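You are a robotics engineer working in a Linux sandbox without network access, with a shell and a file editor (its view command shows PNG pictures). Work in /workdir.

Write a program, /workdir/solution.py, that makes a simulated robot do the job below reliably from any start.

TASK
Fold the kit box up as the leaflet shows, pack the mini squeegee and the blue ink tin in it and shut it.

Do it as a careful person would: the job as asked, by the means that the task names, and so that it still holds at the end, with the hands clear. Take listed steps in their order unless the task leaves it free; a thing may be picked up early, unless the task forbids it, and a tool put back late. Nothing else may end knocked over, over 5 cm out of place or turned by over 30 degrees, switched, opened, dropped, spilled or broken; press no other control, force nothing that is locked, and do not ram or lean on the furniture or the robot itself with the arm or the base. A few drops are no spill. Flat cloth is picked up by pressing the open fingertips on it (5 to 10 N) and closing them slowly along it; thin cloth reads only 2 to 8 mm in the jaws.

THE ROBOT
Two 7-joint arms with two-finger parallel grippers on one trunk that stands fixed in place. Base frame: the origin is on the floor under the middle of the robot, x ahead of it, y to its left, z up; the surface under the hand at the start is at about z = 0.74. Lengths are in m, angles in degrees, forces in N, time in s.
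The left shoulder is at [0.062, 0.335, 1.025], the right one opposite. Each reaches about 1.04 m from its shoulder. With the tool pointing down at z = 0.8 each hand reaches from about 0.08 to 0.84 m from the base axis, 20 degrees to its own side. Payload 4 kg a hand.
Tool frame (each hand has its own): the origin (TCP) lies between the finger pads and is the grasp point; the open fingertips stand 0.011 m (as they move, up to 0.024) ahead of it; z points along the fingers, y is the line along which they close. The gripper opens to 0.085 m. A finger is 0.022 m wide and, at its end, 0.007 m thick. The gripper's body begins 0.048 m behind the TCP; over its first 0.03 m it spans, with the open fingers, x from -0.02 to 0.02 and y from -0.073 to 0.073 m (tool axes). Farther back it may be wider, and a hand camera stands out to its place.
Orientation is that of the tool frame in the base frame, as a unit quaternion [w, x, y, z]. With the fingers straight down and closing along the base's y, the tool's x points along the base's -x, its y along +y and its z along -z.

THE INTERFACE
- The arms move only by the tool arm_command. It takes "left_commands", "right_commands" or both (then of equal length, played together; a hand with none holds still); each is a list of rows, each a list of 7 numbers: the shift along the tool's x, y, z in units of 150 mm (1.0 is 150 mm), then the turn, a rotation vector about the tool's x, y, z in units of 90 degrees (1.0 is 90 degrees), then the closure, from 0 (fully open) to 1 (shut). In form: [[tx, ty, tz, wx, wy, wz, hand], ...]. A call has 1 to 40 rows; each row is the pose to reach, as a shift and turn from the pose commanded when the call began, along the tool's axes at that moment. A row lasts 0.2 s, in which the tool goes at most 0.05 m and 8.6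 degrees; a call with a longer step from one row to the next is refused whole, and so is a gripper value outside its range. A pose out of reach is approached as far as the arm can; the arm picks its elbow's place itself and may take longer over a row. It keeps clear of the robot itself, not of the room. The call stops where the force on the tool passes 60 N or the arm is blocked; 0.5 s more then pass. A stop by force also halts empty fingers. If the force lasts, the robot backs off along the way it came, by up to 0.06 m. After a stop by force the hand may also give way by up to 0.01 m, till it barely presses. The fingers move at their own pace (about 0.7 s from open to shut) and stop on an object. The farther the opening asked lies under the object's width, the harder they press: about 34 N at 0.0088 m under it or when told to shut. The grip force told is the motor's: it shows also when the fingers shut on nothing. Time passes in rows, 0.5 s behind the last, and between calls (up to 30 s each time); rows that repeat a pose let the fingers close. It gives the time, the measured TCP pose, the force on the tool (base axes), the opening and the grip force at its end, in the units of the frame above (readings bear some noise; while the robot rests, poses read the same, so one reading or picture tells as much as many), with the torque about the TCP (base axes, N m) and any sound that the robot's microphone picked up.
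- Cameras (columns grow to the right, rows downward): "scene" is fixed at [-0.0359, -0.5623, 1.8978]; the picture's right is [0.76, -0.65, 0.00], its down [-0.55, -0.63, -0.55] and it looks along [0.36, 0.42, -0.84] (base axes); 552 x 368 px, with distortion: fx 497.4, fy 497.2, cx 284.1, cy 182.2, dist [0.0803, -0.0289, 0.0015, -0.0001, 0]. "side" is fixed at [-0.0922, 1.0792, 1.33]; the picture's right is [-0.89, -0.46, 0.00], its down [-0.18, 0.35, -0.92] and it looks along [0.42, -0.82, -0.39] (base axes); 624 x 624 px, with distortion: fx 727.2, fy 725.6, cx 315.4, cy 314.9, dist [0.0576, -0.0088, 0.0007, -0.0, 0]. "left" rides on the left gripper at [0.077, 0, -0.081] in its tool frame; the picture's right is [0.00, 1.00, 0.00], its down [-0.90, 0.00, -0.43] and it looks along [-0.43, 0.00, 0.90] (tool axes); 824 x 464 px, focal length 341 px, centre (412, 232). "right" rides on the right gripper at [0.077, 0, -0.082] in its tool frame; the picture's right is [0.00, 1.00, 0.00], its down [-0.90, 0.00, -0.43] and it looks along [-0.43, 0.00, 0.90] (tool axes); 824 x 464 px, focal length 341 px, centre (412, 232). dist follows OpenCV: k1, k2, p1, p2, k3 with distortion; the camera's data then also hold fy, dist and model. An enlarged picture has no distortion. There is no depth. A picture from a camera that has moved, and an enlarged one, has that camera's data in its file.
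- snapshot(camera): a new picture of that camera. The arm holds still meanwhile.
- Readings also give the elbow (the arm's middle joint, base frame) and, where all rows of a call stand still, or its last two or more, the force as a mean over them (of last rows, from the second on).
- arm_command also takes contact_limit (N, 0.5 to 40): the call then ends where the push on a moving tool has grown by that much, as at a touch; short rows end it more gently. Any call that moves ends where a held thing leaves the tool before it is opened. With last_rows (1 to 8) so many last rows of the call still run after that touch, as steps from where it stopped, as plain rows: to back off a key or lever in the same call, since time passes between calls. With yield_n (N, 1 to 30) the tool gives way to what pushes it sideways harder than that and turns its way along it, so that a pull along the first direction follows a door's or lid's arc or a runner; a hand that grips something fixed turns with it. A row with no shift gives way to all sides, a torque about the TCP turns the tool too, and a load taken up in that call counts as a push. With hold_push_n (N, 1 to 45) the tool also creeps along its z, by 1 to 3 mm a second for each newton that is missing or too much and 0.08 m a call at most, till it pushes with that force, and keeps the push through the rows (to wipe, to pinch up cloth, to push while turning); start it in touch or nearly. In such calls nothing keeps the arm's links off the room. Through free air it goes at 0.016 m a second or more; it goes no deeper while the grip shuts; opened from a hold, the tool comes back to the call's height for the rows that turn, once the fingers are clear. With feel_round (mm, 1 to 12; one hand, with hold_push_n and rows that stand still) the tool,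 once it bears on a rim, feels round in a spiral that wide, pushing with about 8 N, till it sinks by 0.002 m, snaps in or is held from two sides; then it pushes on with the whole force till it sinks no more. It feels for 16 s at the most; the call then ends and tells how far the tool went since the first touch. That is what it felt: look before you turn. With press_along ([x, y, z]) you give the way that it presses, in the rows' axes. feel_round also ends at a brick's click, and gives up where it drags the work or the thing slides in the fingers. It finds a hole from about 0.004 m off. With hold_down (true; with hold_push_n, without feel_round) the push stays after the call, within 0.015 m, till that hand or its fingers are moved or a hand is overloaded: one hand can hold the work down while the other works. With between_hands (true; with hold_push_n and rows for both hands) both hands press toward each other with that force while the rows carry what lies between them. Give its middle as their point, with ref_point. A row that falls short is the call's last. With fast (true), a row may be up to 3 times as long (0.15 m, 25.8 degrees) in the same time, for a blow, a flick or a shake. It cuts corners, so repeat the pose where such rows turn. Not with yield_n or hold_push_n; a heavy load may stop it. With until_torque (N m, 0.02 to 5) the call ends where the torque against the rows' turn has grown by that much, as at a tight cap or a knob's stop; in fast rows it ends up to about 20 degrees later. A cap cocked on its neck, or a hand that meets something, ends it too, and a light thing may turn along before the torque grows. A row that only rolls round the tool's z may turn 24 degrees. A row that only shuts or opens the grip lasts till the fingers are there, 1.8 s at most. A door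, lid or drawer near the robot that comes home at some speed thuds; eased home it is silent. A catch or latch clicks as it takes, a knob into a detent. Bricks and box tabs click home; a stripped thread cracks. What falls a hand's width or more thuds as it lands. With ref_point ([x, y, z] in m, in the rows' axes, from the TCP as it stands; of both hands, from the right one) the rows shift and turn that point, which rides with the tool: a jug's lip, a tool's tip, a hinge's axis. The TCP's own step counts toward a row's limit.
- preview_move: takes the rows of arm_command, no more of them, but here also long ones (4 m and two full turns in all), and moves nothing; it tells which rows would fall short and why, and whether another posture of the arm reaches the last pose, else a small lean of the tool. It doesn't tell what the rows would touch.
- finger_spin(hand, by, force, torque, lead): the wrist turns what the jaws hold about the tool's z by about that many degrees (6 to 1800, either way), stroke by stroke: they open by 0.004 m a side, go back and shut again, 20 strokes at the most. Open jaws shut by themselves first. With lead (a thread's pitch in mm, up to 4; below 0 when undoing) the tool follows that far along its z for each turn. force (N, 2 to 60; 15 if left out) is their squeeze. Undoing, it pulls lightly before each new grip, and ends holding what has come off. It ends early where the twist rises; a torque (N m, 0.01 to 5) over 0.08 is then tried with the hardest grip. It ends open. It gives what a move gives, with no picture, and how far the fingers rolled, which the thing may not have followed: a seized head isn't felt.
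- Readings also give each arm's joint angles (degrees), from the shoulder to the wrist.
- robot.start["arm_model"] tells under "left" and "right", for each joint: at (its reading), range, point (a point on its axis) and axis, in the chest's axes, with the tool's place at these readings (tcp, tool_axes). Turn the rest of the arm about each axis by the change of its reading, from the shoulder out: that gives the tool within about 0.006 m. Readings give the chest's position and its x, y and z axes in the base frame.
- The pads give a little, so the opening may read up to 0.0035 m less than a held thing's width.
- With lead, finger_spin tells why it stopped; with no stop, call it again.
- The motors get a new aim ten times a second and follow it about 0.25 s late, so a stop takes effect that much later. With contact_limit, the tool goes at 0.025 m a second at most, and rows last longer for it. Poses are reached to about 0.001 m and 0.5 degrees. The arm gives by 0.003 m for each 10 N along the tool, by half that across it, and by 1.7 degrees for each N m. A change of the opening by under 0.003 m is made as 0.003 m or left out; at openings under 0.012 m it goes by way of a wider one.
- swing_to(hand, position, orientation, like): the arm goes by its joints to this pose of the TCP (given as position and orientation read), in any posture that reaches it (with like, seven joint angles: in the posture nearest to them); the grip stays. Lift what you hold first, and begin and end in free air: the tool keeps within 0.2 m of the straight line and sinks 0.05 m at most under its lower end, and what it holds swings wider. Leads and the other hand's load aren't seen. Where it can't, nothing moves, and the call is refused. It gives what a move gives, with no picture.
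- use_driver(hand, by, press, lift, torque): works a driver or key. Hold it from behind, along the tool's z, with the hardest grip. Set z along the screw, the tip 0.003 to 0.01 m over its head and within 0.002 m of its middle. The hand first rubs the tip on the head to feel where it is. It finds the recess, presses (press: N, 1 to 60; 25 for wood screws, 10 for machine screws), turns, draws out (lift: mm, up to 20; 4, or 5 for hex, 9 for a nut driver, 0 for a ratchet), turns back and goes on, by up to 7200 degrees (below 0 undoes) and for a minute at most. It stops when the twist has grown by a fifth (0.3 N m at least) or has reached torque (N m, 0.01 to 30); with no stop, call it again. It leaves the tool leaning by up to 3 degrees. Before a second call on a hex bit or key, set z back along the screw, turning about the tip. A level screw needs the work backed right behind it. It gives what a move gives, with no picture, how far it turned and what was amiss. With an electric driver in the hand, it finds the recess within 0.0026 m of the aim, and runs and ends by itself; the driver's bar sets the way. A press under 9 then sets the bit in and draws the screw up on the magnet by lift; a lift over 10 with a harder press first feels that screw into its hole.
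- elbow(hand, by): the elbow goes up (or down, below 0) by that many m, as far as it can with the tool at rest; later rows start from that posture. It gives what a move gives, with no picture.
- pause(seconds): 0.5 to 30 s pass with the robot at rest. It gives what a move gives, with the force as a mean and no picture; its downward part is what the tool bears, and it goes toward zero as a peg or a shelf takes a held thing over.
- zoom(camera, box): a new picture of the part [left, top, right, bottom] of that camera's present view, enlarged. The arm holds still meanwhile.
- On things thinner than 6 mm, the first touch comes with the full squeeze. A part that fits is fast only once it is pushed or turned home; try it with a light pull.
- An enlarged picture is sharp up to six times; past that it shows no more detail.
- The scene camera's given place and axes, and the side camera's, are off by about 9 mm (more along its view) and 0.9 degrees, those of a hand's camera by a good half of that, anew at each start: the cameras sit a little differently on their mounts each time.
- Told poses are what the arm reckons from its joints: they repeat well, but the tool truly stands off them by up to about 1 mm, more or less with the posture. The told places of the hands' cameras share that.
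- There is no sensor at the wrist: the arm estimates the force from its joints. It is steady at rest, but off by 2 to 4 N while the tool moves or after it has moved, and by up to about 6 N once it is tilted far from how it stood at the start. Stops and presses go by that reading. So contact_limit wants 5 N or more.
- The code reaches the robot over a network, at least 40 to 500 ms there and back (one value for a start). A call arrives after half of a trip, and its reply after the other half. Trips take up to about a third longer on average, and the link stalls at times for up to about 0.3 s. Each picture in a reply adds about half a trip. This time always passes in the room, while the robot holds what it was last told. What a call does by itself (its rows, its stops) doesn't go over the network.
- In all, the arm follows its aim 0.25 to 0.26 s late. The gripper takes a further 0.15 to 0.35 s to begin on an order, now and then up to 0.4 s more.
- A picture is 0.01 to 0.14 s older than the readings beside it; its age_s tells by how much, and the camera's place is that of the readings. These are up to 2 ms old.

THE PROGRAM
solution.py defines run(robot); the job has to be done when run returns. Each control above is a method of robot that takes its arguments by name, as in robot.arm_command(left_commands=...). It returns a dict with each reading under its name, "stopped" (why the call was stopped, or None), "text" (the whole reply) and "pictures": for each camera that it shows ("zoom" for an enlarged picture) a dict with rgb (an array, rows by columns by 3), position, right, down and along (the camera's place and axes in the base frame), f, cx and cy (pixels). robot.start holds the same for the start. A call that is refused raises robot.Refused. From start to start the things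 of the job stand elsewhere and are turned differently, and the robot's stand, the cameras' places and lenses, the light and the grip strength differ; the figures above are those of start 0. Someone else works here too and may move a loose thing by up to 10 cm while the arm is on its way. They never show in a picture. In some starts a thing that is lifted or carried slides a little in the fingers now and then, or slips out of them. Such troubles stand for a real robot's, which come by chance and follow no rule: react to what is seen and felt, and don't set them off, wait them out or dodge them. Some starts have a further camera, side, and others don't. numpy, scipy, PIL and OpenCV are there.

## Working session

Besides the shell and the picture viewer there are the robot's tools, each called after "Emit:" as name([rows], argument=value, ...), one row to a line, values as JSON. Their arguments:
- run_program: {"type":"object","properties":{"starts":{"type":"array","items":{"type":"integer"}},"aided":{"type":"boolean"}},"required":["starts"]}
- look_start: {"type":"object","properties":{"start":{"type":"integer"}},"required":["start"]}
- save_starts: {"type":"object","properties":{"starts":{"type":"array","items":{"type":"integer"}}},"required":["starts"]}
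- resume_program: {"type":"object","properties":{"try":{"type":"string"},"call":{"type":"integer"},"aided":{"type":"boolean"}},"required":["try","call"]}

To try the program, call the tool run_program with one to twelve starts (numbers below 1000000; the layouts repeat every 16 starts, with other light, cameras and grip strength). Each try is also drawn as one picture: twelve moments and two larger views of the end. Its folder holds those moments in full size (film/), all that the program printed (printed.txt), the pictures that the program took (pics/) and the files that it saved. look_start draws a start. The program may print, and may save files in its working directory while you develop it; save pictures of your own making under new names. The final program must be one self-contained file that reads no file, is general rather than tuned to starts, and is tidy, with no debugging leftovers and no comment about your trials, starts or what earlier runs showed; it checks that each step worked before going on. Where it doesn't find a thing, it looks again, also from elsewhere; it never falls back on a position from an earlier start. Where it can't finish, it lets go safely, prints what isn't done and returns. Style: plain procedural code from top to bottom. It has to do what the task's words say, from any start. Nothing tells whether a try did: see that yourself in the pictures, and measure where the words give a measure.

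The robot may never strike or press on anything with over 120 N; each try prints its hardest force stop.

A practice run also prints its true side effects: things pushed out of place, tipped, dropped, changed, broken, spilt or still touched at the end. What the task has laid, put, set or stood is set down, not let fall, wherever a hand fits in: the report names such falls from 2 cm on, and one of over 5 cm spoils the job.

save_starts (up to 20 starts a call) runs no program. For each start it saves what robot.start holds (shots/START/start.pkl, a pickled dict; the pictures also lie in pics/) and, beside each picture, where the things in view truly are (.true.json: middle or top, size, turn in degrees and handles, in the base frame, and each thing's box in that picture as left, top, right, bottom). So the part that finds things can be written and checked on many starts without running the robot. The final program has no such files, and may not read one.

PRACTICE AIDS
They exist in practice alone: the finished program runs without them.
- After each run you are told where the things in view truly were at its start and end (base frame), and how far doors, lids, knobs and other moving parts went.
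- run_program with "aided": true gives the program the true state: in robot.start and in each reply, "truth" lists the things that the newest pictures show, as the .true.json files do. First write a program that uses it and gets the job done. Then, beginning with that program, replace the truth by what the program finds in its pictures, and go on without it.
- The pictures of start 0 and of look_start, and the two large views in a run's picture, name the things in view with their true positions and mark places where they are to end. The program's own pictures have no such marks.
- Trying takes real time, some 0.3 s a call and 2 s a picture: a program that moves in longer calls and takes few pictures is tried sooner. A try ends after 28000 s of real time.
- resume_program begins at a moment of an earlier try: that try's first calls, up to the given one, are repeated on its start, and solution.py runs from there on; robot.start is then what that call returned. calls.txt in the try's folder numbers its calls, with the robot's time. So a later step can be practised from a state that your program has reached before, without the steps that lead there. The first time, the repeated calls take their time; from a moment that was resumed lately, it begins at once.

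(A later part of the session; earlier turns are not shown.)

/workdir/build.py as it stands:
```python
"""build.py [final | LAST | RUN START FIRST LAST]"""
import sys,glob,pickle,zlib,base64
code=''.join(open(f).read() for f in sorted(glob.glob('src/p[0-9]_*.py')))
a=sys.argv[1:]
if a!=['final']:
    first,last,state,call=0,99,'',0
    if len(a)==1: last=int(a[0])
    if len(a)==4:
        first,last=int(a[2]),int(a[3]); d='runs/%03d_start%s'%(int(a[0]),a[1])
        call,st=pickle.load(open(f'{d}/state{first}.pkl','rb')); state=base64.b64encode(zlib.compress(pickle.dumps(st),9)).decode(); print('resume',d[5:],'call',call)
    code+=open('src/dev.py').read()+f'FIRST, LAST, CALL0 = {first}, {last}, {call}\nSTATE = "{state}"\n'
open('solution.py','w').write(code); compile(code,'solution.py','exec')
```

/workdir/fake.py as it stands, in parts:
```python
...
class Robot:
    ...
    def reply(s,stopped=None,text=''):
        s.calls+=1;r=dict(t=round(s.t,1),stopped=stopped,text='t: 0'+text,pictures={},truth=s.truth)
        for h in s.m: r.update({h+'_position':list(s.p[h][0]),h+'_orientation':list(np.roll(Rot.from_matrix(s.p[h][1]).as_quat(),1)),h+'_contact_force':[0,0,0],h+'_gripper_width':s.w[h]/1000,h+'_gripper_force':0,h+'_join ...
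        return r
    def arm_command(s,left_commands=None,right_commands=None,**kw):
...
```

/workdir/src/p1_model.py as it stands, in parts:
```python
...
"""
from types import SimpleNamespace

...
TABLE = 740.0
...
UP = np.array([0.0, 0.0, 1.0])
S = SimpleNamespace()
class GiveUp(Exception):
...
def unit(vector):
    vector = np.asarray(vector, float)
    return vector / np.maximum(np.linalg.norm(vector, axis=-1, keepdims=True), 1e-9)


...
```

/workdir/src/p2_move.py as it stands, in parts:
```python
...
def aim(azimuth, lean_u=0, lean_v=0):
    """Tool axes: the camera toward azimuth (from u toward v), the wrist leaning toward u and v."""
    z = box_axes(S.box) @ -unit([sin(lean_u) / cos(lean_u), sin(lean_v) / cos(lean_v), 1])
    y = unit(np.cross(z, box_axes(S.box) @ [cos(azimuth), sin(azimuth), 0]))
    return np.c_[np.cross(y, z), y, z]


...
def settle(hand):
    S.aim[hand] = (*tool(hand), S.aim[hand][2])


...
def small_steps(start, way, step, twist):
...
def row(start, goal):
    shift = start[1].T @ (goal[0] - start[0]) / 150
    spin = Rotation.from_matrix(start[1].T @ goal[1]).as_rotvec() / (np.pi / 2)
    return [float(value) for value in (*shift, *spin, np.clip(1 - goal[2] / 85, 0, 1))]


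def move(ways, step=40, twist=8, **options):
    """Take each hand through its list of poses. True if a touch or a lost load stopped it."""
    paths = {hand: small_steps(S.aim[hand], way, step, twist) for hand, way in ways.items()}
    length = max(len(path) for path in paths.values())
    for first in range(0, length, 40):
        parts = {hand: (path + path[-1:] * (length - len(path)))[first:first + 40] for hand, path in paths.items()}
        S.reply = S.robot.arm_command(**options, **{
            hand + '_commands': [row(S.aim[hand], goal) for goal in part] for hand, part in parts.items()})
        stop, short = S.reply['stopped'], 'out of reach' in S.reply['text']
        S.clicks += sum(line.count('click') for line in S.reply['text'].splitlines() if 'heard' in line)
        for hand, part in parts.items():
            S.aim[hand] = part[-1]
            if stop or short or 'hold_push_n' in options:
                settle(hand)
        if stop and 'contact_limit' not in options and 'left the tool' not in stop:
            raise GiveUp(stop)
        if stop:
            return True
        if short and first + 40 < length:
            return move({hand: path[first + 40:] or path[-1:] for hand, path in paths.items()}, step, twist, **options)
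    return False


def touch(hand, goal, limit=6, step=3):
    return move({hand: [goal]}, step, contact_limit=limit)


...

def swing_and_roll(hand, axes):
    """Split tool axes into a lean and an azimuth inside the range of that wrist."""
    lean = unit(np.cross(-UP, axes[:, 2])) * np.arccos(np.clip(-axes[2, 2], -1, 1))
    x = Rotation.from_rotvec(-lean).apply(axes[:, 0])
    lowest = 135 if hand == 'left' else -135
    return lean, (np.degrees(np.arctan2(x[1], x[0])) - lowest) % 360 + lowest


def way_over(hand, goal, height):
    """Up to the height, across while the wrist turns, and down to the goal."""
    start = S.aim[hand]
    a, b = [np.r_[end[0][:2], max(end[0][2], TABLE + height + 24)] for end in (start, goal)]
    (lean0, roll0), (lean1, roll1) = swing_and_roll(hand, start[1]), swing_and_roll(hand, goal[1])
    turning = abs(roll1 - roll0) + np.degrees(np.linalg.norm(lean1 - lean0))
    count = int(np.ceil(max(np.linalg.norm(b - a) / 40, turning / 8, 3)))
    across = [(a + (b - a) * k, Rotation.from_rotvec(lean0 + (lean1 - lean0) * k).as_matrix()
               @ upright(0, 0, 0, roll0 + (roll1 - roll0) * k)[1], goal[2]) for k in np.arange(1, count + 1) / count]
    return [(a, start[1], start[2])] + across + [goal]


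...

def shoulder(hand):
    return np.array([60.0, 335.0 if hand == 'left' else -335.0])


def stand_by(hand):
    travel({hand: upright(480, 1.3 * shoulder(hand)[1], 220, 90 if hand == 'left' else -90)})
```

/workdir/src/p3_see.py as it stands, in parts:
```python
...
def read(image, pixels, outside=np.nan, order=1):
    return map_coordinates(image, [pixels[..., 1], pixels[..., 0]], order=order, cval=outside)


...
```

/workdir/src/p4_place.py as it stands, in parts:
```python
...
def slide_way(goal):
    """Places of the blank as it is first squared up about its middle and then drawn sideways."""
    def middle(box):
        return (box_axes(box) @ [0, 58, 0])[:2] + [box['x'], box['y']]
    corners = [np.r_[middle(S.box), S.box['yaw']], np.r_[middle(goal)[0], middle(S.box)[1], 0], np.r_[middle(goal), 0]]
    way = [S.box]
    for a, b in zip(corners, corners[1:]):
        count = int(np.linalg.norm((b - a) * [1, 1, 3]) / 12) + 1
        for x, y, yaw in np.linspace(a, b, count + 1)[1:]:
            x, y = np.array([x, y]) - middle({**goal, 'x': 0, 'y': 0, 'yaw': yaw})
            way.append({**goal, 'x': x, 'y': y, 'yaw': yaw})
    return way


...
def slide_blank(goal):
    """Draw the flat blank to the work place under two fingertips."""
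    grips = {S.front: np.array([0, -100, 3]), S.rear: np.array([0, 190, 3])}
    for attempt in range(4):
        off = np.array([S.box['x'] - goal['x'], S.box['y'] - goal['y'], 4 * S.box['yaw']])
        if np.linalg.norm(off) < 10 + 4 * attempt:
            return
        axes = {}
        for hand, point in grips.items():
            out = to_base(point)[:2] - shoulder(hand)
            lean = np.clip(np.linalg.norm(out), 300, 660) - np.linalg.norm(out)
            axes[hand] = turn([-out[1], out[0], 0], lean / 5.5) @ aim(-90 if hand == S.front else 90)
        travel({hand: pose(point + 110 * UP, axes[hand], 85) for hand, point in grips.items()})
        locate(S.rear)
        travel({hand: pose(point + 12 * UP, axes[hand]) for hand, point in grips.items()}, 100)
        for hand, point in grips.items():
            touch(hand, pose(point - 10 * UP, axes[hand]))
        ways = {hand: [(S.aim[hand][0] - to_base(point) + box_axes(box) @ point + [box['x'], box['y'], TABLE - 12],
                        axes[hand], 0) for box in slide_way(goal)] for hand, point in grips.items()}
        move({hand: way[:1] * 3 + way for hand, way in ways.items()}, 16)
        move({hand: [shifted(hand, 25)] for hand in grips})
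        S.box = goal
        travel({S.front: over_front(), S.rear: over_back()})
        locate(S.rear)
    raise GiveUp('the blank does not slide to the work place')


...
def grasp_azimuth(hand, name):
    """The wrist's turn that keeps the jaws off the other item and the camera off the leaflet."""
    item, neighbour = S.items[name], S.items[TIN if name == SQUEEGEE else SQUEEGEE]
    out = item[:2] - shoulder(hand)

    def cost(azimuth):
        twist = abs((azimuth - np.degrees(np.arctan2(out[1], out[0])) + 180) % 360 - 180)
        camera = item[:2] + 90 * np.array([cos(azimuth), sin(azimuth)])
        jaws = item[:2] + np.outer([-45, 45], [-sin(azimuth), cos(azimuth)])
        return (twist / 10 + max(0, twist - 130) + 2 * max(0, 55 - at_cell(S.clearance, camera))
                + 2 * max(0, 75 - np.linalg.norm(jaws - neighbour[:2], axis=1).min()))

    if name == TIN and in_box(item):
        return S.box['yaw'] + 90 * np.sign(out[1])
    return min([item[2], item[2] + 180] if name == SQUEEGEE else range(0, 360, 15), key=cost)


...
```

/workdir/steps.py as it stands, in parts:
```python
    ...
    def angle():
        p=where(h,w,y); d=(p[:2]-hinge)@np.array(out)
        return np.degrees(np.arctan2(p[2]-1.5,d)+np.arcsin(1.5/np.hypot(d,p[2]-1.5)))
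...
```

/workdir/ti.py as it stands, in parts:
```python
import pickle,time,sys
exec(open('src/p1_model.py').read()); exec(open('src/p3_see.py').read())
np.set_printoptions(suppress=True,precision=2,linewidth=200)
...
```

```bash
cd /workdir && cat runs/031_start4/log.txt | cut -c1-260; tail -22 runs/031_start4/moves.txt | cut -c1-220; echo; head -30 runs/031_start6/log.txt | cut -c1-260; head -40 runs/031_start6/moves.txt | cut -c1-220
```

```text
  0 t=0 STEP 0 prepare
  1 t=0 >> travel:276 survey:541 survey:1182 ['left hand OOR: row 11 (row 11: joint 6, 7 at its end (1 is at the shoulder); short by 0.003 m and 4.0 degrees)']
  6 t=10 >> travel:276 survey:551 survey:1182 ['left hand OOR: row 2 (row 2: joint 6, 7 at its end (1 is at the shoulder); short by 0.007 m and 7.0 degrees)']
  9 t=16 >> travel:276 survey:551 survey:1182 ['left hand OOR: row 2 (row 2: joint 6, 7 at its end (1 is at the shoulder); short by 0.003 m and 7.0 degrees)']
 11 t=18 sight gee survey [499.7   8.4 145. ] err [ 2.7 -2.6  0. ] z=8 tilt=0
 11 t=18 sight tin survey None 
 12 t=18 >> travel:276 stand_by:292 search_item:649 surv ['left hand OOR: row 2 (row 2: joint 6, 7 at its end (1 is at the shoulder); short by 0.003 m and 7.0 degrees)']
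 14 t=23 sight tin search_item [295.1 -46.   66.5] err [15.1 -5.   0. ] z=8 tilt=0
 14 t=23 survey (393.4 284.9 27.7) err 3.0 -1.8 -0.2
 14 t=23 edge 232.0 work 470 mirror 1 {'left': array([-2. , -3.5,  2.1,  0.2, -0.5,  0. ]), 'right': array([-5. , -2.5, -4.1,  0.2, -0.4, -0.5])}
 16 t=28 sight tin pick_up [279.6 -40.    0. ] err [-0.4  1.  -0. ] z=8 tilt=0
 18 t=31 sight tin pick_up [279.8 -40.4 116.6] err [-0.2  0.6 -0. ] z=8 tilt=0
 24 t=42 sight tin put_down [ 309. -182.    0.] err [2. 1. 0.] z=38 tilt=1
 29 t=49 sight tin put_down [ 307.8 -184.4    0. ] err [1.8 0.6 0. ] z=8 tilt=0
 31 t=52 sight gee pick_up [500.2  10.6 144.2] err [ 3.2 -0.4 -0.8] z=8 tilt=0
 37 t=63 sight gee put_down [ 688.3 -150.6    1.6] err [2.3 0.4 1.6] z=39 tilt=1
 42 t=70 sight gee put_down [ 688.1 -151.7    0. ] err [2.1 1.3 0. ] z=8 tilt=0
 43 t=70 >> travel:276 slide_blank:627 ['left hand OOR: row 2 (row 2: joint 6, 7 at its end (1 is at the shoulder); short by 0.007 m and 8.0 degrees)']
 44 t=72 slide_blank  83/5 (393.4 284.7 27.7) err 3.0 -2.1 -0.2
 45 t=72 >> travel:276 slide_blank:629 ['left hand OOR: row 2 (row 2: joint 6, 7 at its end (1 is at the shoulder); short by 0.008 m and 8.0 degrees)']
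 53 t=125 >> slide_blank:634 ['stopped in row 8 (left hand): the force on the tool passed its limit at 60 N (the readings are from after the stop); the commanded pose is now the mea']
 57 t=138 END clicks 0
36 62.9 put_down:716 make_room:612 right [  58.6 -522.6   54.9] [ 0.9 -0.8 -0.5] 42.0 [  6  64 -27  52  26  69 -29] 
38 64.4 put_down:721 make_room:612 right [  57.8 -524.    40.7] [-0.3 -0.5 -0.9] 42.0 [  5  65 -28  53  28  68 -30] 
39 67.0 touch:234 put_down:724 make_room:612 right [  58.4 -524.2   24.2] [-0.4 -0.5 -0.6] 42.0 [  6  66 -28  54  28  66 -30] stopped in row 8 (right hand): the force on the to
40 68.3 put_down:727 make_room:612 right [  57.3 -524.1   24.2] [ 0.4 -1.1 -0.1] 53.7 [  6  66 -28  54  28  66 -30] 
41 70.0 put_down:728 make_room:612 right [  57.8 -523.6  135. ] [ 0.6 -0.1 -0.3] 53.7 [  6  58 -28  48  25  78 -28] 
43 72.0 travel:276 slide_blank:627 left [147.3 120.3 283.6] [ 1.3 -0.5 -0.1] 85.1 [  25   66  121   91  -62  117 -176] 
43 72.0 travel:276 slide_blank:627 right [  52.8 -485.3  154.4] [ 0.8 -1.2  0. ] 85.1 [  9  56 -27  50  23  78 -36] 
45 74.2 travel:276 slide_blank:629 left [147.5 120.6 283.6] [ 0.9 -0.7 -0.6] 0.0 [  25   66  121   91  -62  117 -176] 
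45 74.2 travel:276 slide_blank:629 right [  47.3 -447.   151. ] [ 0.3 -0.3  0.4] 0.0 [ 12  54 -28  54  23  76 -46] 
46 82.9 touch:234 slide_blank:631 right [  33.  -337.1  108.7] [0.6 0.3 0.6] 0.0 [ 23  54 -23  62  20  68 -71] 
47 91.6 touch:234 slide_blank:631 right [  17.8 -226.5   66.6] [ 1.4 -1.2 -0.2] 0.0 [ 35  57 -18  63  17  63 -97] 
48 100.3 touch:234 slide_blank:631 right [   3.4 -116.3   26.1] [ 0.9 -1.8  3.5] 0.0 [  48   62  -13   57   13   62 -120] 
49 101.8 touch:234 slide_blank:631 right [   3.6 -112.9   26.4] [ 0.5 -0.1 -0.2] 0.0 [  48   62  -12   57   12   62 -120] stopped in row 4 (right hand): the force on the to
50 110.5 touch:234 slide_blank:631 left [ 91.8 147.3 182.2] [ 0.1  0.3 -0.8] 0.0 [  31   57  102  112  -55   90 -120] 
51 119.2 touch:234 slide_blank:631 left [ 37.1 173.9  79.8] [-0.5 -0.1  0.1] 0.0 [ 26  54  84 127 -59  68 -59] 
52 124.6 touch:234 slide_blank:631 left [  7.5 187.5  27. ] [-1.5 -0.1 -1. ] 0.0 [ 20  55  72 134 -67  56 -22] stopped in row 23 (left hand): the force on the to
53 126.9 slide_blank:634 left [ 36.6 179.5  26.7] [-0.9 -1.7  3.2] 0.0 [ 20  56  71 127 -63  58 -26] stopped in row 8 (left hand): the force on the too
53 126.9 slide_blank:634 right [  10.  -118.    26.6] [ 0.8 -0.5 -0.6] 0.0 [  47   62  -12   56   12   62 -120] stopped in row 8 (left hand): the force on the too
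54 128.4 clear_hands:1086 left [ 36.4 179.6  26.7] [-2.1 -0.4  3.7] 25.3 [ 20  56  71 127 -64  58 -26] 
55 131.1 travel:276 stand_by:292 clear_hands:1087 left [146.1  93.3 229.7] [-0.4  0.1  1.1] 85.1 [ 34  40  82  97 -41  79 -35] 
56 132.4 clear_hands:1086 right [  10.4 -118.    26.5] [ 2.3 -0.8  2.2] 24.9 [  47   62  -12   56   12   62 -120] 
57 137.5 travel:276 stand_by:292 clear_hands:1087 right [-259.7 -676.7  229.8] [ 1.  -0.2 -0.2] 85.1 [-15  20  -1  96   1  63 -76] 

  0 t=0 STEP 0 prepare
  1 t=0 >> travel:276 survey:541 survey:1182 ['left hand OOR: row 10 (row 10: joint 6, 7 at its end (1 is at the shoulder); short by 0.002 m and 3.0 degrees)']
  6 t=9 >> travel:276 survey:551 survey:1182 ['left hand OOR: row 2 (row 2: joint 6, 7 at its end (1 is at the shoulder); short by 0.006 m and 8.0 degrees)']
  9 t=16 >> travel:276 survey:551 survey:1182 ['left hand OOR: row 2 (row 2: joint 6, 7 at its end (1 is at the shoulder); short by 0.003 m and 7.0 degrees)']
 11 t=17 sight gee survey [ 243.6 -175.4   70. ] err [-1.4 -3.4  0. ] z=8 tilt=0
 11 t=17 sight tin survey [382. -68.  90.] err [ 1.  3. -0.] z=8 tilt=0
 11 t=17 survey (435.4 262.6 -39.9) err 0.4 2.3 0.3
 11 t=17 edge 176.0 work 447.0 mirror -1 {'left': array([-0.5,  2.3, -1. , -0.9, -0.3, -0.3]), 'right': array([-1.5,  0.2,  4. , -0.1, -0.1,  0.4])}
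 13 t=23 sight tin pick_up [376.2 -72.2   9.5] err [-4.8 -1.2 -0. ] z=8 tilt=0
 19 t=33 sight tin put_down [232. -52.   0.] err [-4.  3. -0.] z=38 tilt=0
 24 t=40 sight tin put_down [232.5 -55.9   0. ] err [-3.5  3.1 -0. ] z=8 tilt=0
 25 t=40 >> travel:276 slide_blank:627 ['left hand OOR: row 2 (row 2: joint 6, 7 at its end (1 is at the shoulder); short by 0.008 m and 7.0 degrees)']
 26 t=41 slide_blank  73/0 (431.5 263.2 -40.0) err -3.5 2.9 0.2
 27 t=41 >> travel:276 slide_blank:629 ['left hand OOR: row 2 (row 2: joint 6, 7 at its end (1 is at the shoulder); short by 0.009 m and 7.0 degrees)']
 28 t=43 >> touch:234 slide_blank:631 ['left hand OOR: row 2 (row 2: joint 6, 7 at its end (1 is at the shoulder); short by 0.004 m and 3.0 degrees)']
 29 t=44 >> touch:234 slide_blank:631 ['left hand OOR: row 2 (row 2: joint 6, 7 at its end (1 is at the shoulder); short by 0.004 m and 3.0 degrees)']
 30 t=45 >> touch:234 slide_blank:631 ['left hand OOR: row 2 (row 2: joint 6, 7 at its end (1 is at the shoulder); short by 0.004 m and 3.0 degrees)']
 31 t=46 >> touch:234 slide_blank:631 ['left hand OOR: row 2 (row 2: joint 6, 7 at its end (1 is at the shoulder); short by 0.004 m and 3.0 degrees)']
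 32 t=48 >> touch:234 ['left hand OOR: row 2 (row 2: joint 6, 7 at its end (1 is at the shoulder); short by 0.004 m and 3.0 degrees)']
 33 t=48 >>  ['left hand OOR: row 2 (row 2: joint 6, 7 at its end (1 is at the shoulder); short by 0.004 m and 3.0 degrees)']
 34 t=50 >>  ['left hand OOR: row 2 (row 2: joint 6, 7 at its end (1 is at the shoulder); short by 0.004 m and 3.0 degrees)']
 35 t=51 >>  ['left hand OOR: row 2 (row 2: joint 6, 7 at its end (1 is at the shoulder); short by 0.005 m and 3.0 degrees)']
 36 t=52 >>  ['left hand OOR: row 2 (row 2: joint 6, 7 at its end (1 is at the shoulder); short by 0.005 m and 3.0 degrees)']
 37 t=53 >>  ['left hand OOR: row 2 (row 2: joint 6, 7 at its end (1 is at the shoulder); short by 0.005 m and 3.0 degrees)']
 38 t=54 >>  ['left hand OOR: row 2 (row 2: joint 6, 7 at its end (1 is at the shoulder); short by 0.005 m and 3.0 degrees)']
 39 t=55 >>  ['left hand OOR: row 2 (row 2: joint 6, 7 at its end (1 is at the shoulder); short by 0.005 m and 3.0 degrees)']
 40 t=56 >>  ['left hand OOR: row 2 (row 2: joint 6, 7 at its end (1 is at the shoulder); short by 0.005 m and 3.0 degrees)']
 41 t=57 >>  ['left hand OOR: row 2 (row 2: joint 6, 7 at its end (1 is at the shoulder); short by 0.005 m and 3.0 degrees)']
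 42 t=58 >>  ['left hand OOR: row 2 (row 2: joint 6, 7 at its end (1 is at the shoulder); short by 0.005 m and 3.0 degrees)']
 43 t=59 >>  ['left hand OOR: row 2 (row 2: joint 6, 7 at its end (1 is at the shoulder); short by 0.005 m and 3.0 degrees)']
1 2.7 travel:276 survey:541 survey:1182 left [ 486.3  430.  1040.8]  85.1 [  29   63  120   87  -61  117 -176] 
1 2.7 travel:276 survey:541 survey:1182 right [ 518.5 -182.7 1035.1]  85.1 [  5  26 -20  77   9  79  83] 
4 9.1 travel:276 look_from:523 survey:542 survey:1 right [ 479.7  -70.3 1050. ]  85.1 [  43   26   19   73   -8   82 -115] 
6 15.6 travel:276 survey:551 survey:1182 left [ -69.1 -165.1  300. ] [ 0.9  1.1 -0.3] 85.1 [  29   63  120   87  -61  117 -175] 
6 15.6 travel:276 survey:551 survey:1182 right [242.8 219.3 302. ] [-0.4  0.3  0.2] 85.1 [  42   26   17   74   -8   81 -108] 
9 17.2 travel:276 survey:551 survey:1182 left [ -69.4 -164.3  299.7] [-0.3  0.6  0.1] 85.1 [  29   63  120   88  -61  117 -176] 
9 17.2 travel:276 survey:551 survey:1182 right [224.2 206.3 280.1] [ 0.7 -0.6  0.1] 85.1 [  45   28   17   75   -8   78 -112] 
12 23.0 travel:276 pick_up:689 make_room:605 right [171.1 287.6 111.9] [-0.9 -0.   0.4] 78.4 [ 30  30 -13 108  10  43  -4] 
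14 25.0 travel:276 pick_up:699 make_room:605 right [169.7 294.2  45.1] [-0.3 -0.1  0.3] 78.4 [ 32  37 -10 113  12  32  -6] 
15 26.9 touch:234 pick_up:700 make_room:605 right [169.6 294.1  23. ] [ 0.  -0.3  0. ] 78.1 [ 33  40  -9 113  13  28  -7] 
16 28.8 pick_up:701 make_room:605 right [169.9 294.1  23.6] [ 0.5 -0.6  0.6] 51.4 [ 32  40 -10 113  13  28  -6] 
17 29.8 pick_up:702 make_room:605 right [169.9 295.2  53.3] [-0.7 -0.1 -2. ] 51.4 [ 31  36 -11 112  12  33  -5] 
18 33.2 put_down:716 make_room:612 right [ 48.5 373.8  53.4] [ 0.4 -0.5 -0.9] 51.4 [ 60  29   3 128  -4  23 -54] 
20 34.4 put_down:721 make_room:612 right [ 51.  377.   38.9] [-1.  -0.4  0.1] 51.4 [ 59  31   3 130  -4  19 -53] 
21 36.6 touch:234 put_down:724 make_room:612 right [ 51.2 376.9  23.7] [0.  0.6 2. ] 51.4 [ 59  34   2 130  -4  16 -52] stopped in row 7 (right hand): the force on the to
22 38.0 put_down:727 make_room:612 right [ 51.2 377.   23.7] [-0.4  0.2  2.1] 64.0 [ 59  34   2 130  -5  16 -53] 
23 39.6 put_down:728 make_room:612 right [ 51.4 377.7 135.4] [-0.6 -0.2  0.5] 64.0 [ 61  16   5 124  -2  39 -55] 
25 41.4 travel:276 slide_blank:627 left [ -70.8 -159.8  298.8] [-0.1  1.4  0.8] 85.1 [  29   64  120   88  -62  118 -176] 
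25 41.4 travel:276 slide_blank:627 right [ 48.7 366.7 154. ] [-0.8  0.8 -0.4] 84.7 [ 63  16   6 121  -2  44 -62] 
27 43.3 travel:276 slide_blank:629 left [ -69.2 -161.6  297.7] [1.7 0.4 0.6] 0.0 [  29   64  120   88  -61  117 -175] 
27 43.3 travel:276 slide_blank:629 right [ 49.  352.6 152.4] [0.7 1.  0.3] 0.0 [ 64  17   8 119  -3  44 -70] 
28 44.3 touch:234 slide_blank:631 left [ -69.8 -160.6  295.3] [-0.  -0.5 -0.4] 0.0 [  29   64  121   90  -62  117 -176] 
29 45.4 touch:234 slide_blank:631 left [ -71.3 -160.2  293. ] [ 0.  -0.1  1.5] 0.0 [  29   65  121   90  -62  118 -175] 
30 46.5 touch:234 slide_blank:631 left [ -72.7 -158.6  291.1] [0.3 1.6 0. ] 0.0 [  29   65  122   91  -62  117 -175] 
31 47.5 touch:234 slide_blank:631 left [ -73.6 -158.4  288.7] [-1.   0.6 -1.3] 0.0 [  29   65  122   92  -62  117 -176] 
32 48.5 touch:234 left [ -75.2 -157.8  286.2] [-0.2  0.4  0.3] 0.0 [  29   66  123   93  -62  117 -175] 
33 49.5  left [ -75.9 -156.5  283.7] [ 0.3 -0.3  0.5] 0.0 [  29   66  123   93  -62  117 -176] 
34 50.6  left [ -77.6 -156.6  280.9] [3.  0.8 0.8] 0.0 [  29   67  123   94  -63  117 -175] 
35 51.6  left [ -78.9 -154.8  279.6] [ 0.2 -1.1  0.7] 0.0 [  29   67  124   95  -63  117 -176] 
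36 52.6  left [ -80.5 -154.5  276.8] [ 1.2 -0.2  1.5] 0.0 [  29   67  123   95  -63  117 -175] 
37 53.7  left [ -81.8 -153.7  274.3] [-2.3 -0.1  0.7] 0.0 [  29   68  124   96  -63  117 -175] 
38 54.7  left [ -82.8 -153.2  272. ] [-2.2  0.7  0.5] 0.0 [  29   68  124   97  -63  117 -176] 
39 55.7  left [ -84.4 -152.3  269.8] [-1.   1.5 -0.8] 0.0 [  29   69  125   98  -64  118 -175] 
40 56.8  left [ -86.4 -151.7  267.2] [-0.8  0.  -0.4] 0.0 [  29   69  125   98  -64  117 -175] 
41 57.8  left [ -87.  -150.7  265. ] [ 0.5 -0.5  0.3] 0.0 [  29   69  125   99  -64  117 -175] 
42 58.9  left [ -88.9 -149.8  263.7] [-0.8  1.4 -0.7] 0.0 [  29   69  125  100  -64  117 -175] 
43 59.9  left [ -89.3 -149.1  261.7] [-0.6  1.   0.4] 0.0 [  29   70  126  100  -64  117 -175] 
44 60.9  left [ -90.9 -148.9  259.8] [-0.8 -0.1 -1.3] 0.0 [  29   70  126  101  -64  117 -175] 
45 62.0  left [ -91.5 -147.8  258.1] [0.4 0.6 0.7] 0.0 [  29   70  126  102  -64  117 -175] 
46 63.1  left [ -92.7 -147.2  256.2] [-0.4  0.1  0.6] 0.0 [  29   71  126  102  -64  117 -175] 
```

```bash
cd /workdir && grep -h -o "out of reach[^\\]*" runs/0[0-2]*/printed.txt | sed 's/[0-9.]\+/N/g' | sort | uniq -c | sort -rn | head -12 | cut -c1-330; grep -h "OOR" runs/0[0-2]*/printed.txt runs/0[0-2]*/log.txt 2>/dev/null | grep -v "row \([0-9]*\) (row \1:" | head -5 | cut -c1-300; python3 - <<'E'
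import pickle,numpy as np,json
for s in range(16):
    st=pickle.load(open(f'shots/{s}/start.pkl','rb'))
    print(s,[ (np.round(np.array(st[h+'_position'])*1000).astype(int).tolist(),np.round(st[h+'_joint angles']).astype(int).tolist()) for h in ('left','right')])
print([ (j['range']) for j in st['arm_model']['left']['joints']] if 'joints' in st['arm_model']['left'] else st['arm_model']['left'])
t=json.load(open('shots/0/pics/000_scene.true.json'))
for x in (t['things'] if isinstance(t,dict) else t):
    if 'kit box ' not in x['name']: print({k:v for k,v in x.items() if k!='box'})
E
```

```text
      2 out of reach, approached as far as the arm can: row N (row N: the arm would meet the other arm; short by N m and N degrees)']
      2 out of reach, approached as far as the arm can: row N (row N: the arm would meet the other arm; short by N m and N degrees)', 'right hand out of reach, approached as far as the arm can: row N (row N: the arm would meet the other arm; short by N m and N degrees)']
      1 out of reach, approached as far as the arm can: row N (row N: joint N at its end (N is at the shoulder); short by N m and N degrees)', "left joints allow a turn about the tool's z of: [N, -N]"]
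0 [([451, 90, 1075], [17, 22, -22, 76, 8, 84, 141]), ([465, -282, 1032], [-41, 38, -84, 90, 38, 86, 136])]
1 [([497, 220, 1044], [-4, 22, -28, 82, 10, 79, 156]), ([418, -191, 1069], [-17, 16, -49, 90, 12, 80, 146])]
2 [([452, 86, 1038], [15, 24, -26, 80, 10, 78, 139]), ([533, -330, 985], [-36, 39, -64, 84, 35, 78, 150])]
3 [([510, 187, 1005], [-4, 28, -35, 82, 16, 74, 148]), ([469, -275, 1059], [-39, 34, -80, 86, 34, 88, 140])]
4 [([465, 488, 1017], [6, 21, 39, 90, -14, 74, -145]), ([499, -335, 1016], [-44, 43, -82, 87, 42, 87, 142])]
5 [([483, 249, 994], [-17, 24, -40, 92, 16, 70, 154]), ([481, -254, 1027], [-34, 37, -78, 88, 37, 84, 135])]
6 [([485, 447, 1039], [28, 29, 69, 87, -27, 83, -137]), ([529, -122, 1030], [4, 33, -36, 70, 19, 82, 142])]
7 [([478, 403, 1074], [34, 24, 67, 84, -22, 86, -148]), ([452, -84, 1028], [12, 25, -30, 82, 13, 77, 137])]
8 [([489, 496, 1048], [12, 26, 52, 81, -20, 82, -140]), ([375, -26, 1030], [41, 19, -4, 87, 1, 75, 135])]
9 [([525, 297, 981], [-28, 34, -54, 86, 28, 74, 151]), ([432, -157, 1069], [-6, 19, -43, 85, 13, 81, 143])]
10 [([507, 196, 1034], [-6, 27, -37, 80, 16, 79, 150]), ([516, -172, 1034], [-7, 31, -45, 76, 21, 81, 143])]
11 [([562, 278, 978], [-17, 36, -41, 78, 23, 74, 155]), ([444, -118, 1060], [6, 21, -34, 81, 12, 81, 140])]
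12 [([489, 237, 1040], [-4, 20, -22, 84, 8, 77, 161]), ([499, -216, 1048], [-18, 29, -54, 80, 23, 82, 145])]
13 [([456, 60, 1024], [23, 26, -18, 79, 8, 77, 139]), ([580, -438, 974], [20, 44, 63, 75, -38, 83, -139])]
14 [([492, 231, 998], [-21, 29, -52, 89, 24, 73, 145]), ([517, -166, 1022], [-7, 32, -46, 77, 23, 80, 142])]
15 [([429, 165, 1072], [4, 15, -26, 86, 7, 80, 149]), ([437, -141, 1055], [-3, 21, -42, 85, 14, 80, 140])]
{'at': [3.88, 14.93, -26.44, 86.13, 6.66, 80.53, 149.29], 'range': [[-175.0, 175.0], [-126.0, 126.0], [-175.0, 175.0], [2.0, 145.0], [-175.0, 175.0], [-117.0, 117.0], [-175.0, 175.0]], 'point': [[0.06, 0.33, -0.1284], [0.0604, 0.3354, 0.0], [0.1149, 0.3381, 0.2033], [0.1658, 0.3289, 0.4073], [0.3396, 0.2186, 0.3736], [0.4294, 0.1652, 0.3561], [0.4292, 0.165, 0.1887]], 'axis': [[0.0, 0.0, -1.0], [0.0677, 0.9977, 0.0], [0.2571, -0.0174, 0.9662], [0.4898, 0.8643, -0.1147], [0.8485, -0.5028, -0.1651], [0.5097, 0.8604, -0.0003], [-0.0006, 0.0, -1.0]], 'slides': [False, False, False, False, False, False, False], 'tcp': [0.4291, 0.165, 0.0466], 'tool_axes': [[-1.0, -0.0011, 0.0006], [-0.0011, 1.0, 0.0], [-0.0006, 0.0, -1.0]]}
{'name': 'kit box', 'centre': [0.533, 0.029, 0.741], 'size': [0.173, 0.143, 0.003], 'yaw': 16.0, 'tilt': 0, 'foot_top_z': [0.74, 0.743]}
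{'name': 'mini squeegee', 'centre': [0.346, -0.211, 0.748], 'size': [0.09, 0.042, 0.016], 'yaw': 32.0, 'tilt': 0, 'foot_top_z': [0.74, 0.756]}
{'name': 'blue ink tin', 'centre': [0.478, -0.256, 0.748], 'size': [0.052, 0.052, 0.017], 'yaw': 96.0, 'tilt': 0, 'foot_top_z': [0.74, 0.757]}
```

```bash
cd /workdir && python3 - <<'E'
import re
p='src/p2_move.py'; s=open(p).read()
a=s.index('def move(ways'); b=s.index('def touch(')
s=s[:a]+'''def move(ways, step=40, twist=8, **options):
    """Take each hand through its list of poses. True if a touch or a lost load stopped it."""
    for _ in range(16):
        paths = {hand: small_steps(S.aim[hand], way, step, twist) for hand, way in ways.items()}
        count = min(40, max(len(path) for path in paths.values()))
        parts = {hand: (path + path[-1:] * count)[:count] for hand, path in paths.items()}
        S.reply = S.robot.arm_command(**options, **{
            hand + '_commands': [row(S.aim[hand], goal) for goal in part] for hand, part in parts.items()})
        stop, short = S.reply['stopped'], re.search(r'out of reach.*?rows? (\\d+)', S.reply['text'])
        S.clicks += sum(line.count('click') for line in S.reply['text'].splitlines() if 'heard' in line)
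        done = int(short[1]) if short else count
        for hand, part in parts.items():
            S.aim[hand] = part[done - 1]
            if stop or short or 'hold_push_n' in options:
                settle(hand)
        if stop and 'contact_limit' not in options and 'left the tool' not in stop:
            raise GiveUp(stop)
        if stop or all(len(path) <= done for path in paths.values()):
            return bool(stop)
        ways = {hand: path[done:] or path[-1:] for hand, path in paths.items()}
    raise GiveUp('a pose stays out of reach')


'''+s[b:]
a=s.index('def swing_and_roll('); b=s.index('def way_over(')
s=s[:a]+'''def shoulder(hand):
    return np.array([60.0, 335.0 if hand == 'left' else -335.0])


def bearing(hand, point):
    x, y = point[:2] - shoulder(hand)
    return np.degrees(np.arctan2(y, x))


def lean_and_roll(hand, goal, wrist=0):
    """Split a pose's axes into a lean and an azimuth, taken within half a turn of that wrist angle."""
    position, axes, _ = goal
    lean = unit(np.cross(-UP, axes[:, 2])) * np.arccos(np.clip(-axes[2, 2], -1, 1))
    x = Rotation.from_rotvec(-lean).apply(axes[:, 0])
    lowest = bearing(hand, position) + (-wrist if hand == 'left' else wrist) - 180
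    return lean, (np.degrees(np.arctan2(x[1], x[0])) - lowest) % 360 + lowest


'''+s[b:]
s=s.replace("""    (lean0, roll0), (lean1, roll1) = swing_and_roll(hand, start[1]), swing_and_roll(hand, goal[1])
""","""    lean0, roll0 = lean_and_roll(hand, start, S.reply[hand + '_joint angles'][6])
    lean1, roll1 = lean_and_roll(hand, goal)
""")
s=s.replace('''def shoulder(hand):
    return np.array([60.0, 335.0 if hand == 'left' else -335.0])


def stand_by''','def stand_by')
open(p,'w').write(s)
p='src/p1_model.py'; s=open(p).read()
s=s.replace('from types import','import re\nfrom types import'); open(p,'w').write(s)
p='src/p4_place.py'; s=open(p).read()
s=s.replace("[box['x'], box['y'], TABLE - 12],","[box['x'], box['y'], TABLE],")
s=s.replace("move({hand: way[:1] * 3 + way for hand, way in ways.items()}, 16)","move({hand: way[:1] * 5 + way for hand, way in ways.items()}, 24, hold_push_n=26)")
s=s.replace("[1, 1, 3]) / 12) + 1","[1, 1, 3]) / 15) + 1")
s=s.replace("""    out = item[:2] - shoulder(hand)

    def cost(azimuth):
        twist = abs((azimuth - np.degrees(np.arctan2(out[1], out[0])) + 180) % 360 - 180)
""","""
    def cost(azimuth):
        twist = abs((azimuth - bearing(hand, item) + 180) % 360 - 180)
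""").replace("90 * np.sign(out[1])","90 * np.sign(bearing(hand, item))")
open(p,'w').write(s)
E
python3 build.py 99
```

```text
(no output)
```

Emit:
run_program(starts=[4,6], aided=true)

```text
start 4: the program ran to its end; ended at 96 s after 47 calls; force stops 1, the hardest at 60 N; side effects: none; picture: runs/032_start4/film.png
truly, at the start (base frame, m): kit box middle [0.39, 0.287, 0.741], turned 28.0 degrees; mini squeegee middle [0.497, 0.011, 0.748], turned 145.0 degrees; kit box inside top [0.389, 0.288, 0.743], turned 28.0 degrees; blue ink tin middle [0.28, -0.041, 0.748], turned 1.0 degrees; kit box right back ear middle [0.447, 0.427, 0.741], turned to 0.0 degrees (shut 90.0, open 0.0); kit box right lid wing middle [0.388, 0.512, 0.741], turned to 0.0 degrees (shut 90.0, open 0.0); kit box right side middle [0.492, 0.341, 0.741], turned to -0.0 degrees (shut 90.0, open 0.0); kit box back wall middle [0.343, 0.376, 0.741], turned to -0.0 degrees (shut 90.0, open 0.0); kit box lid middle [0.298, 0.46, 0.741], turned to -0.0 degrees (shut 90.0, open 0.0); kit box lid flap middle [0.256, 0.54, 0.741], turned to 0.0 degrees (shut 90.0, open 0.0); kit box right front ear middle [0.538, 0.255, 0.741], turned to -0.0 degrees (shut 90.0, open 0.0); lid middle [0.83, -0.3, 0.821], turned -85.0 degrees; kit box left lid wing middle [0.205, 0.414, 0.741], turned to 0.0 degrees (shut 90.0, open 0.0); kit box left back ear middle [0.243, 0.319, 0.741], turned to 0.0 degrees (shut 90.0, open 0.0); kit box front wall middle [0.437, 0.198, 0.741], turned to -0.0 degrees (shut 90.0, open 0.0); box leaflet middle [0.786, 0.313, 0.873], turned -84.0 degrees
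truly, at the end (base frame, m): kit box middle [0.428, 0.285, 0.742], turned 18.0 degrees; mini squeegee middle [0.69, -0.149, 0.748], turned 180.0 degrees; kit box inside top [0.428, 0.286, 0.743], turned 18.0 degrees; blue ink tin middle [0.311, -0.183, 0.748], turned -59.0 degrees; kit box right back ear middle [0.509, 0.413, 0.742], turned to 0.1 degrees (shut 90.0, open 0.0); kit box right lid wing middle [0.466, 0.506, 0.742], turned to 0.8 degrees (shut 90.0, open 0.0); kit box back wall middle [0.398, 0.381, 0.741], turned to 0.0 degrees (shut 90.0, open 0.0); kit box lid middle [0.369, 0.472, 0.741], turned to 0.0 degrees (shut 90.0, open 0.0); kit box right side middle [0.538, 0.32, 0.742], turned to 0.2 degrees (shut 90.0, open 0.0); kit box lid flap middle [0.341, 0.558, 0.742], turned to 0.8 degrees (shut 90.0, open 0.0); kit box left lid wing middle [0.269, 0.443, 0.742], turned to 0.5 degrees (shut 90.0, open 0.0); kit box left back ear middle [0.288, 0.343, 0.742], turned to -0.0 degrees (shut 90.0, open 0.0); kit box right front ear middle [0.568, 0.227, 0.742], turned to 0.3 degrees (shut 90.0, open 0.0); kit box left side middle [0.318, 0.25, 0.742], turned to 0.1 degrees (shut 90.0, open 0.0); kit box front wall middle [0.459, 0.189, 0.742], turned to -0.0 degrees (shut 90.0, open 0.0); box leaflet middle [0.786, 0.313, 0.873], turned -84.0 degrees
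truly, parts that move: kit box right back ear turns from 90 (shut) to 0 (open) degrees: 0 at the start, 0 to 0.1 on the way, 0.1 at the end; kit box right lid wing turns from 90 (shut) to 0 (open) degrees: 0 at the start, 0 to 0.8 on the way, 0.8 at the end; kit box right side turns from 90 (shut) to 0 (open) degrees: -0 at the start, -0 to 0.2 on the way, 0.2 at the end; kit box back wall turns from 90 (shut) to 0 (open) degrees: -0 at the start, -0.2 to -0 on the way, 0 at the end; kit box lid turns from 90 (shut) to 0 (open) degrees: -0 at the start, -0 to 0.1 on the way, 0 at the end; kit box lid flap turns from 90 (shut) to 0 (open) degrees: 0 at the start, 0 to 0.8 on the way, 0.8 at the end; kit box right front ear turns from 90 (shut) to 0 (open) degrees: -0 at the start, -0 to 0.3 on the way, 0.3 at the end; kit box left lid wing turns from 90 (shut) to 0 (open) degrees: 0 at the start, 0 to 0.5 on the way, 0.5 at the end
Stopped: stopped in row 16 (left hand): the force on the tool passed its limit at 60 N (the readings are from after the stop); the commanded pose is now the measured one. Not done: finding the things and making room; raising the sides; folding the ears in; locking the front wall; raising the wings; raising the flap; packing the squeegee and the tin; shutting the lid.

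start 6: the program ran to its end; ended at 83 s after 35 calls; force stops 1, the hardest at 60 N; side effects: none; picture: runs/032_start6/film.png
truly, at the start (base frame, m): kit box middle [0.435, 0.26, 0.741], turned 140.0 degrees; mini squeegee middle [0.245, -0.172, 0.748], turned -110.0 degrees; kit box inside top [0.434, 0.259, 0.743], turned 140.0 degrees; blue ink tin middle [0.381, -0.071, 0.748], turned 98.0 degrees; kit box inner wall middle [0.541, 0.387, 0.741], turned to -0.0 degrees (shut 90.0, open 0.0); kit box right front ear middle [0.409, 0.409, 0.741], turned to -0.0 degrees (shut 90.0, open 0.0); kit box wall top middle [0.521, 0.362, 0.741], turned to -0.0 degrees (shut 90.0, open 0.0); kit box front wall middle [0.5, 0.338, 0.741], turned to -0.0 degrees (shut 90.0, open 0.0); kit box right side middle [0.346, 0.335, 0.741], turned to -0.0 degrees (shut 90.0, open 0.0); kit box left lid wing middle [0.386, 0.041, 0.741], turned to 0.0 degrees (shut 90.0, open 0.0); kit box left front ear middle [0.586, 0.261, 0.741], turned to -0.0 degrees (shut 90.0, open 0.0); kit box left back ear middle [0.46, 0.111, 0.741], turned to 0.0 degrees (shut 90.0, open 0.0); kit box left side middle [0.523, 0.186, 0.741], turned to -0.0 degrees (shut 90.0, open 0.0); kit box right back ear middle [0.284, 0.26, 0.741], turned to 0.0 degrees (shut 90.0, open 0.0); box leaflet middle [0.744, 0.209, 0.873], turned -90.0 degrees; kit box back wall middle [0.37, 0.183, 0.741], turned to -0.0 degrees (shut 90.0, open 0.0)
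truly, at the end (base frame, m): kit box middle [0.438, 0.113, 0.742], turned 164.0 degrees; mini squeegee middle [0.245, -0.172, 0.748], turned -110.0 degrees; kit box inside top [0.438, 0.112, 0.743], turned 164.0 degrees; blue ink tin middle [0.219, -0.081, 0.748], turned 32.0 degrees; kit box inner wall middle [0.484, 0.272, 0.742], turned to -0.0 degrees (shut 90.0, open 0.0); kit box wall top middle [0.475, 0.241, 0.742], turned to 0.7 degrees (shut 90.0, open 0.0); kit box front wall middle [0.466, 0.21, 0.742], turned to 0.1 degrees (shut 90.0, open 0.0); kit box right front ear middle [0.355, 0.239, 0.742], turned to 0.3 degrees (shut 90.0, open 0.0); lid middle [0.78, -0.4, 0.821], turned -85.0 degrees; empty teal ink tub middle [0.78, -0.4, 0.781], turned -85.0 degrees; kit box left front ear middle [0.576, 0.175, 0.742], turned to 0.7 degrees (shut 90.0, open 0.0); box leaflet middle [0.744, 0.209, 0.873], turned -90.0 degrees; kit box lid flap middle [0.359, -0.162, 0.742], turned to 0.7 degrees (shut 90.0, open 0.0); kit box left lid wing middle [0.482, -0.107, 0.742], turned to 1.3 degrees (shut 90.0, open 0.0); kit box right side middle [0.327, 0.146, 0.742], turned to 0.1 degrees (shut 90.0, open 0.0); kit box left side middle [0.549, 0.081, 0.742], turned to 0.6 degrees (shut 90.0, open 0.0)
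truly, parts that move: kit box inner wall turns from 90 (shut) to 0 (open) degrees: -0 at the start, -0 to -0 on the way, -0 at the end; kit box right front ear turns from 90 (shut) to 0 (open) degrees: -0 at the start, -0 to 0.3 on the way, 0.3 at the end; kit box wall top turns from 90 (shut) to 0 (open) degrees: -0 at the start, -0 to 0.7 on the way, 0.7 at the end; kit box front wall turns from 90 (shut) to 0 (open) degrees: -0 at the start, -0 to 0.1 on the way, 0.1 at the end; kit box right side turns from 90 (shut) to 0 (open) degrees: -0 at the start, -0 to 0.1 on the way, 0.1 at the end; kit box left lid wing turns from 90 (shut) to 0 (open) degrees: 0 at the start, 0 to 1.3 on the way, 1.3 at the end; kit box left front ear turns from 90 (shut) to 0 (open) degrees: -0 at the start, -0 to 0.7 on the way, 0.7 at the end; kit box left back ear turns from 90 (shut) to 0 (open) degrees: 0 at the start, 0 to 0 on the way, 0 at the end
Stopped: stopped in row 30 (left hand): the force on the tool passed its limit at 60 N (the readings are from after the stop); the commanded pose is now the measured one. Not done: finding the things and making room; raising the sides; folding the ears in; locking the front wall; raising the wings; raising the flap; packing the squeegee and the tin; shutting the lid.
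```

```bash
cd /workdir && for s in 4 6; do cat runs/032_start$s/log.txt | grep -v sight| cut -c1-260; grep -n "left" runs/032_start$s/moves.txt | head -3 | cut -c1-200; tail -14 runs/032_start$s/moves.txt | cut -c1-200; echo; done; ls runs/032_start4 runs/032_start4/film
```

```text
  0 t=0 STEP 0 prepare
 11 t=24 survey (390.9 287.0 28.0) err 0.6 0.3 0.1
 11 t=24 edge 224.0 work 470 mirror 1 {'left': array([-2.1, -4.2,  6.7, -0.1,  0.3, -0.1]), 'right': array([-4.7,  1.2, -4.8,  0.4, -0.3, -0.7])}
 39 t=73 slide_blank  61/0 (390.5 287.2 28.1) err 0.2 0.4 0.2
 43 t=81 >> slide_blank:642 ['stopped in row 16 (left hand): the force on the tool passed its limit at 60 N (the readings are from after the stop); the commanded pose is now the me']
 47 t=95 END clicks 0
1:1 7.9 travel:288 survey:549 survey:1189 left [ 490.1  379.9 1049.9]  85.1 [  7  17  19  86  -6  78 -78] 
4:6 19.6 travel:288 survey:559 survey:1189 left [184.  198.5 199.8] [-0.1 -2.3 -0.9] 85.1 [-26  26   5  94  -2  61  31] 
6:9 24.0 travel:288 survey:559 survey:1189 left [174.8 180.1 150. ] [ 0.9 -0.6  1.9] 85.1 [-10  29  24 101 -14  53 -50] 
35 67.7 put_down:734 make_room:620 right [  59.5 -525.1   25. ] [0.9 0.3 0. ] 53.7 [  2  69 -40  52  40  70 -35] 
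36 69.6 put_down:735 make_room:620 right [  58.9 -524.7  134.8] [0.4 0.5 0.2] 53.7 [  3  62 -40  46  35  81 -32] 
38 73.3 travel:288 slide_blank:635 left [  0.3 191.2 123.4] [ 0.5 -1.5 -0.8] 85.1 [ -2  18  32 129 -13  42 -74] 
38 73.3 travel:288 slide_blank:635 right [ -1.5 -99.2 123.9] [ 1.3 -0.8  0.9] 85.1 [  45   58  -27   50   24   76 -128] 
40 77.0 travel:288 slide_blank:637 left [  1.5 190.6  38.3] [-0.2 -0.1 -1.3] 0.0 [-11  31  22 134 -26  25 -62] 
40 77.0 travel:288 slide_blank:637 right [ -1.  -99.1  38. ] [ 0.6 -1.4  1. ] 0.0 [  44   64  -27   55   27   66 -130] 
41 79.1 touch:235 slide_blank:639 right [ -1.4 -99.2  26.6] [ 0.6 -0.4 -0.1] 0.0 [  44   65  -26   55   26   65 -130] stopped in row 7 (right hand): the force on the to
42 81.1 touch:235 slide_blank:639 left [  1.6 190.1  26.8] [-0.8 -2.1  0.8] 0.0 [-13  33  20 134 -28  22 -61] stopped in row 7 (left hand): the force on the too
43 85.0 slide_blank:642 left [123.8 142.4  26.8] [ 0.4 -1.1  3.1] 0.0 [ -4  42  25 110 -26  39 -72] stopped in row 16 (left hand): the force on the to
43 85.0 slide_blank:642 right [  18.  -119.2   26.3] [-0.1 -0.4  1.7] 0.0 [  42   65  -26   54   26   64 -127] stopped in row 16 (left hand): the force on the to
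44 86.5 clear_hands:1093 left [123.7 142.3  26.6] [-0.2 -1.5  3.7] 25.3 [ -5  42  25 111 -26  39 -72] 
45 89.2 travel:288 stand_by:300 clear_hands:1094 left [148.8  89.3 228.8] [-1.2 -1.8  0.4] 84.7 [  4  22  26  96 -11  64 -65] 
46 90.5 clear_hands:1093 right [  17.7 -118.8   26.4] [ 2.4 -1.   2.7] 24.9 [  42   65  -26   55   26   64 -127] 
47 95.4 travel:288 stand_by:300 clear_hands:1094 right [-261.2 -679.9  226.5] [ 0.6  0.7 -1.1] 85.1 [-32  23 -24  95  10  64 -85] 

  0 t=0 STEP 0 prepare
 11 t=24 survey (434.7 260.0 -40.2) err -0.3 -0.3 -0.0
 11 t=24 edge 176.0 work 447.0 mirror -1 {'left': array([-0.4,  1.8, -0.4, -0.6, -0.6,  0. ]), 'right': array([ 1.3, -1.8,  2.7, -0.1, -0.2,  0.7])}
 26 t=53 slide_blank  92/4 (433.9 260.2 -40.2) err -1.2 -0.1 -0.0
 30 t=60 >> slide_blank:642 ['stopped in row 30 (left hand): the force on the tool passed its limit at 60 N (the readings are from after the stop); the commanded pose is now the me']
 35 t=83 END clicks 0
1:1 7.8 travel:288 survey:549 survey:1189 left [ 490.7  380.2 1050. ]  85.1 [ 25  21  45  86 -15  80 -69] 
4:6 19.7 travel:288 survey:559 survey:1189 left [ -88.7 -142.4  199. ] [-0.9  0.1 -0.3] 85.1 [  5  21  26 103 -10  58  24] 
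6:9 23.8 travel:288 survey:559 survey:1189 left [ -75.3 -127.4  149.7] [ 0.3 -0.7  0.8] 85.1 [ 19  28  43 109 -24  52 -54] 
23 46.0 put_down:735 make_room:620 right [ 49.8 373.3 135.2] [-0.2  0.1 -1.2] 64.0 [ 56  17  -2 124   1  39 -58] 
25 53.1 travel:288 slide_blank:635 left [ -0.5 -99.9 122.9] [0.1 0.4 0.2] 85.1 [ 19  32  30 104 -20  49 -30] 
25 53.1 travel:288 slide_blank:635 right [ -0.5 189.4 121.9] [-0.2 -0.1  1.1] 84.7 [ 31  50 -54  87  43  66 136] 
27 56.5 travel:288 slide_blank:637 left [ -0.1 -99.9  38.2] [-0.5  0.7  0. ] 0.0 [ 15  41  24 108 -26  37 -25] 
27 56.5 travel:288 slide_blank:637 right [  0.5 189.6  37.8] [-0.1 -0.3  0.3] 0.0 [ 34  57 -48  91  49  56 132] 
28 58.5 touch:235 slide_blank:639 left [   0.  -100.4   27. ] [-1.7 -0.   1.6] 0.0 [ 15  42  23 108 -27  35 -24] stopped in row 7 (left hand): the force on the too
29 60.4 touch:235 slide_blank:639 right [  0.5 190.   26.7] [-0.9  0.3  1.5] 0.0 [ 34  58 -48  91  50  55 131] stopped in row 7 (right hand): the force on the to
30 67.0 slide_blank:642 left [57.8 39.9 27.1] [-0.7  1.1 -0.3] 0.0 [ 37  40  25 113 -29  32 -42] stopped in row 30 (left hand): the force on the to
30 67.0 slide_blank:642 right [239.6 258.   27.1] [ 0.2 -0.1  2.2] 0.0 [  1  53 -49 104  54  48 153] stopped in row 30 (left hand): the force on the to
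31 68.4 clear_hands:1093 left [57.5 39.9 27. ] [-0.1 -0.6  0. ] 24.8 [ 37  40  25 113 -29  32 -42] 
32 71.4 travel:288 stand_by:300 clear_hands:1094 left [ -77.8 -164.5  229.2] [ 0.9 -0.3  0.6] 85.1 [ 19  26  49  96 -21  68 -55] 
33 72.8 clear_hands:1093 right [239.2 257.7  27. ] [-0.2 -0.4  3.4] 24.8 [  1  54 -49 104  54  48 154] 
34 81.5 travel:288 stand_by:300 clear_hands:1094 right [455.  471.5 219.2] [-0.3  0.8  0.3] 84.7 [ -4  20   8  98  -4  61 -38] 
35 83.3 travel:288 stand_by:300 clear_hands:1094 right [485.1 501.7 227.9] [-1.3 -0.3  0.2] 84.7 [ -2  22  17  95  -7  64 -69] 

runs/032_start4:
calls.txt
film
film.png
log.txt
looks.pkl
map.png
moves.txt
pics
printed.txt
solution.py
state0.pkl

runs/032_start4/film:
00_0s.png
01_8s.png
02_30s.png
03_37s.png
04_42s.png
05_47s.png
06_62s.png
07_68s.png
08_73s.png
09_79s.png
10_90s.png
11_96s.png
```

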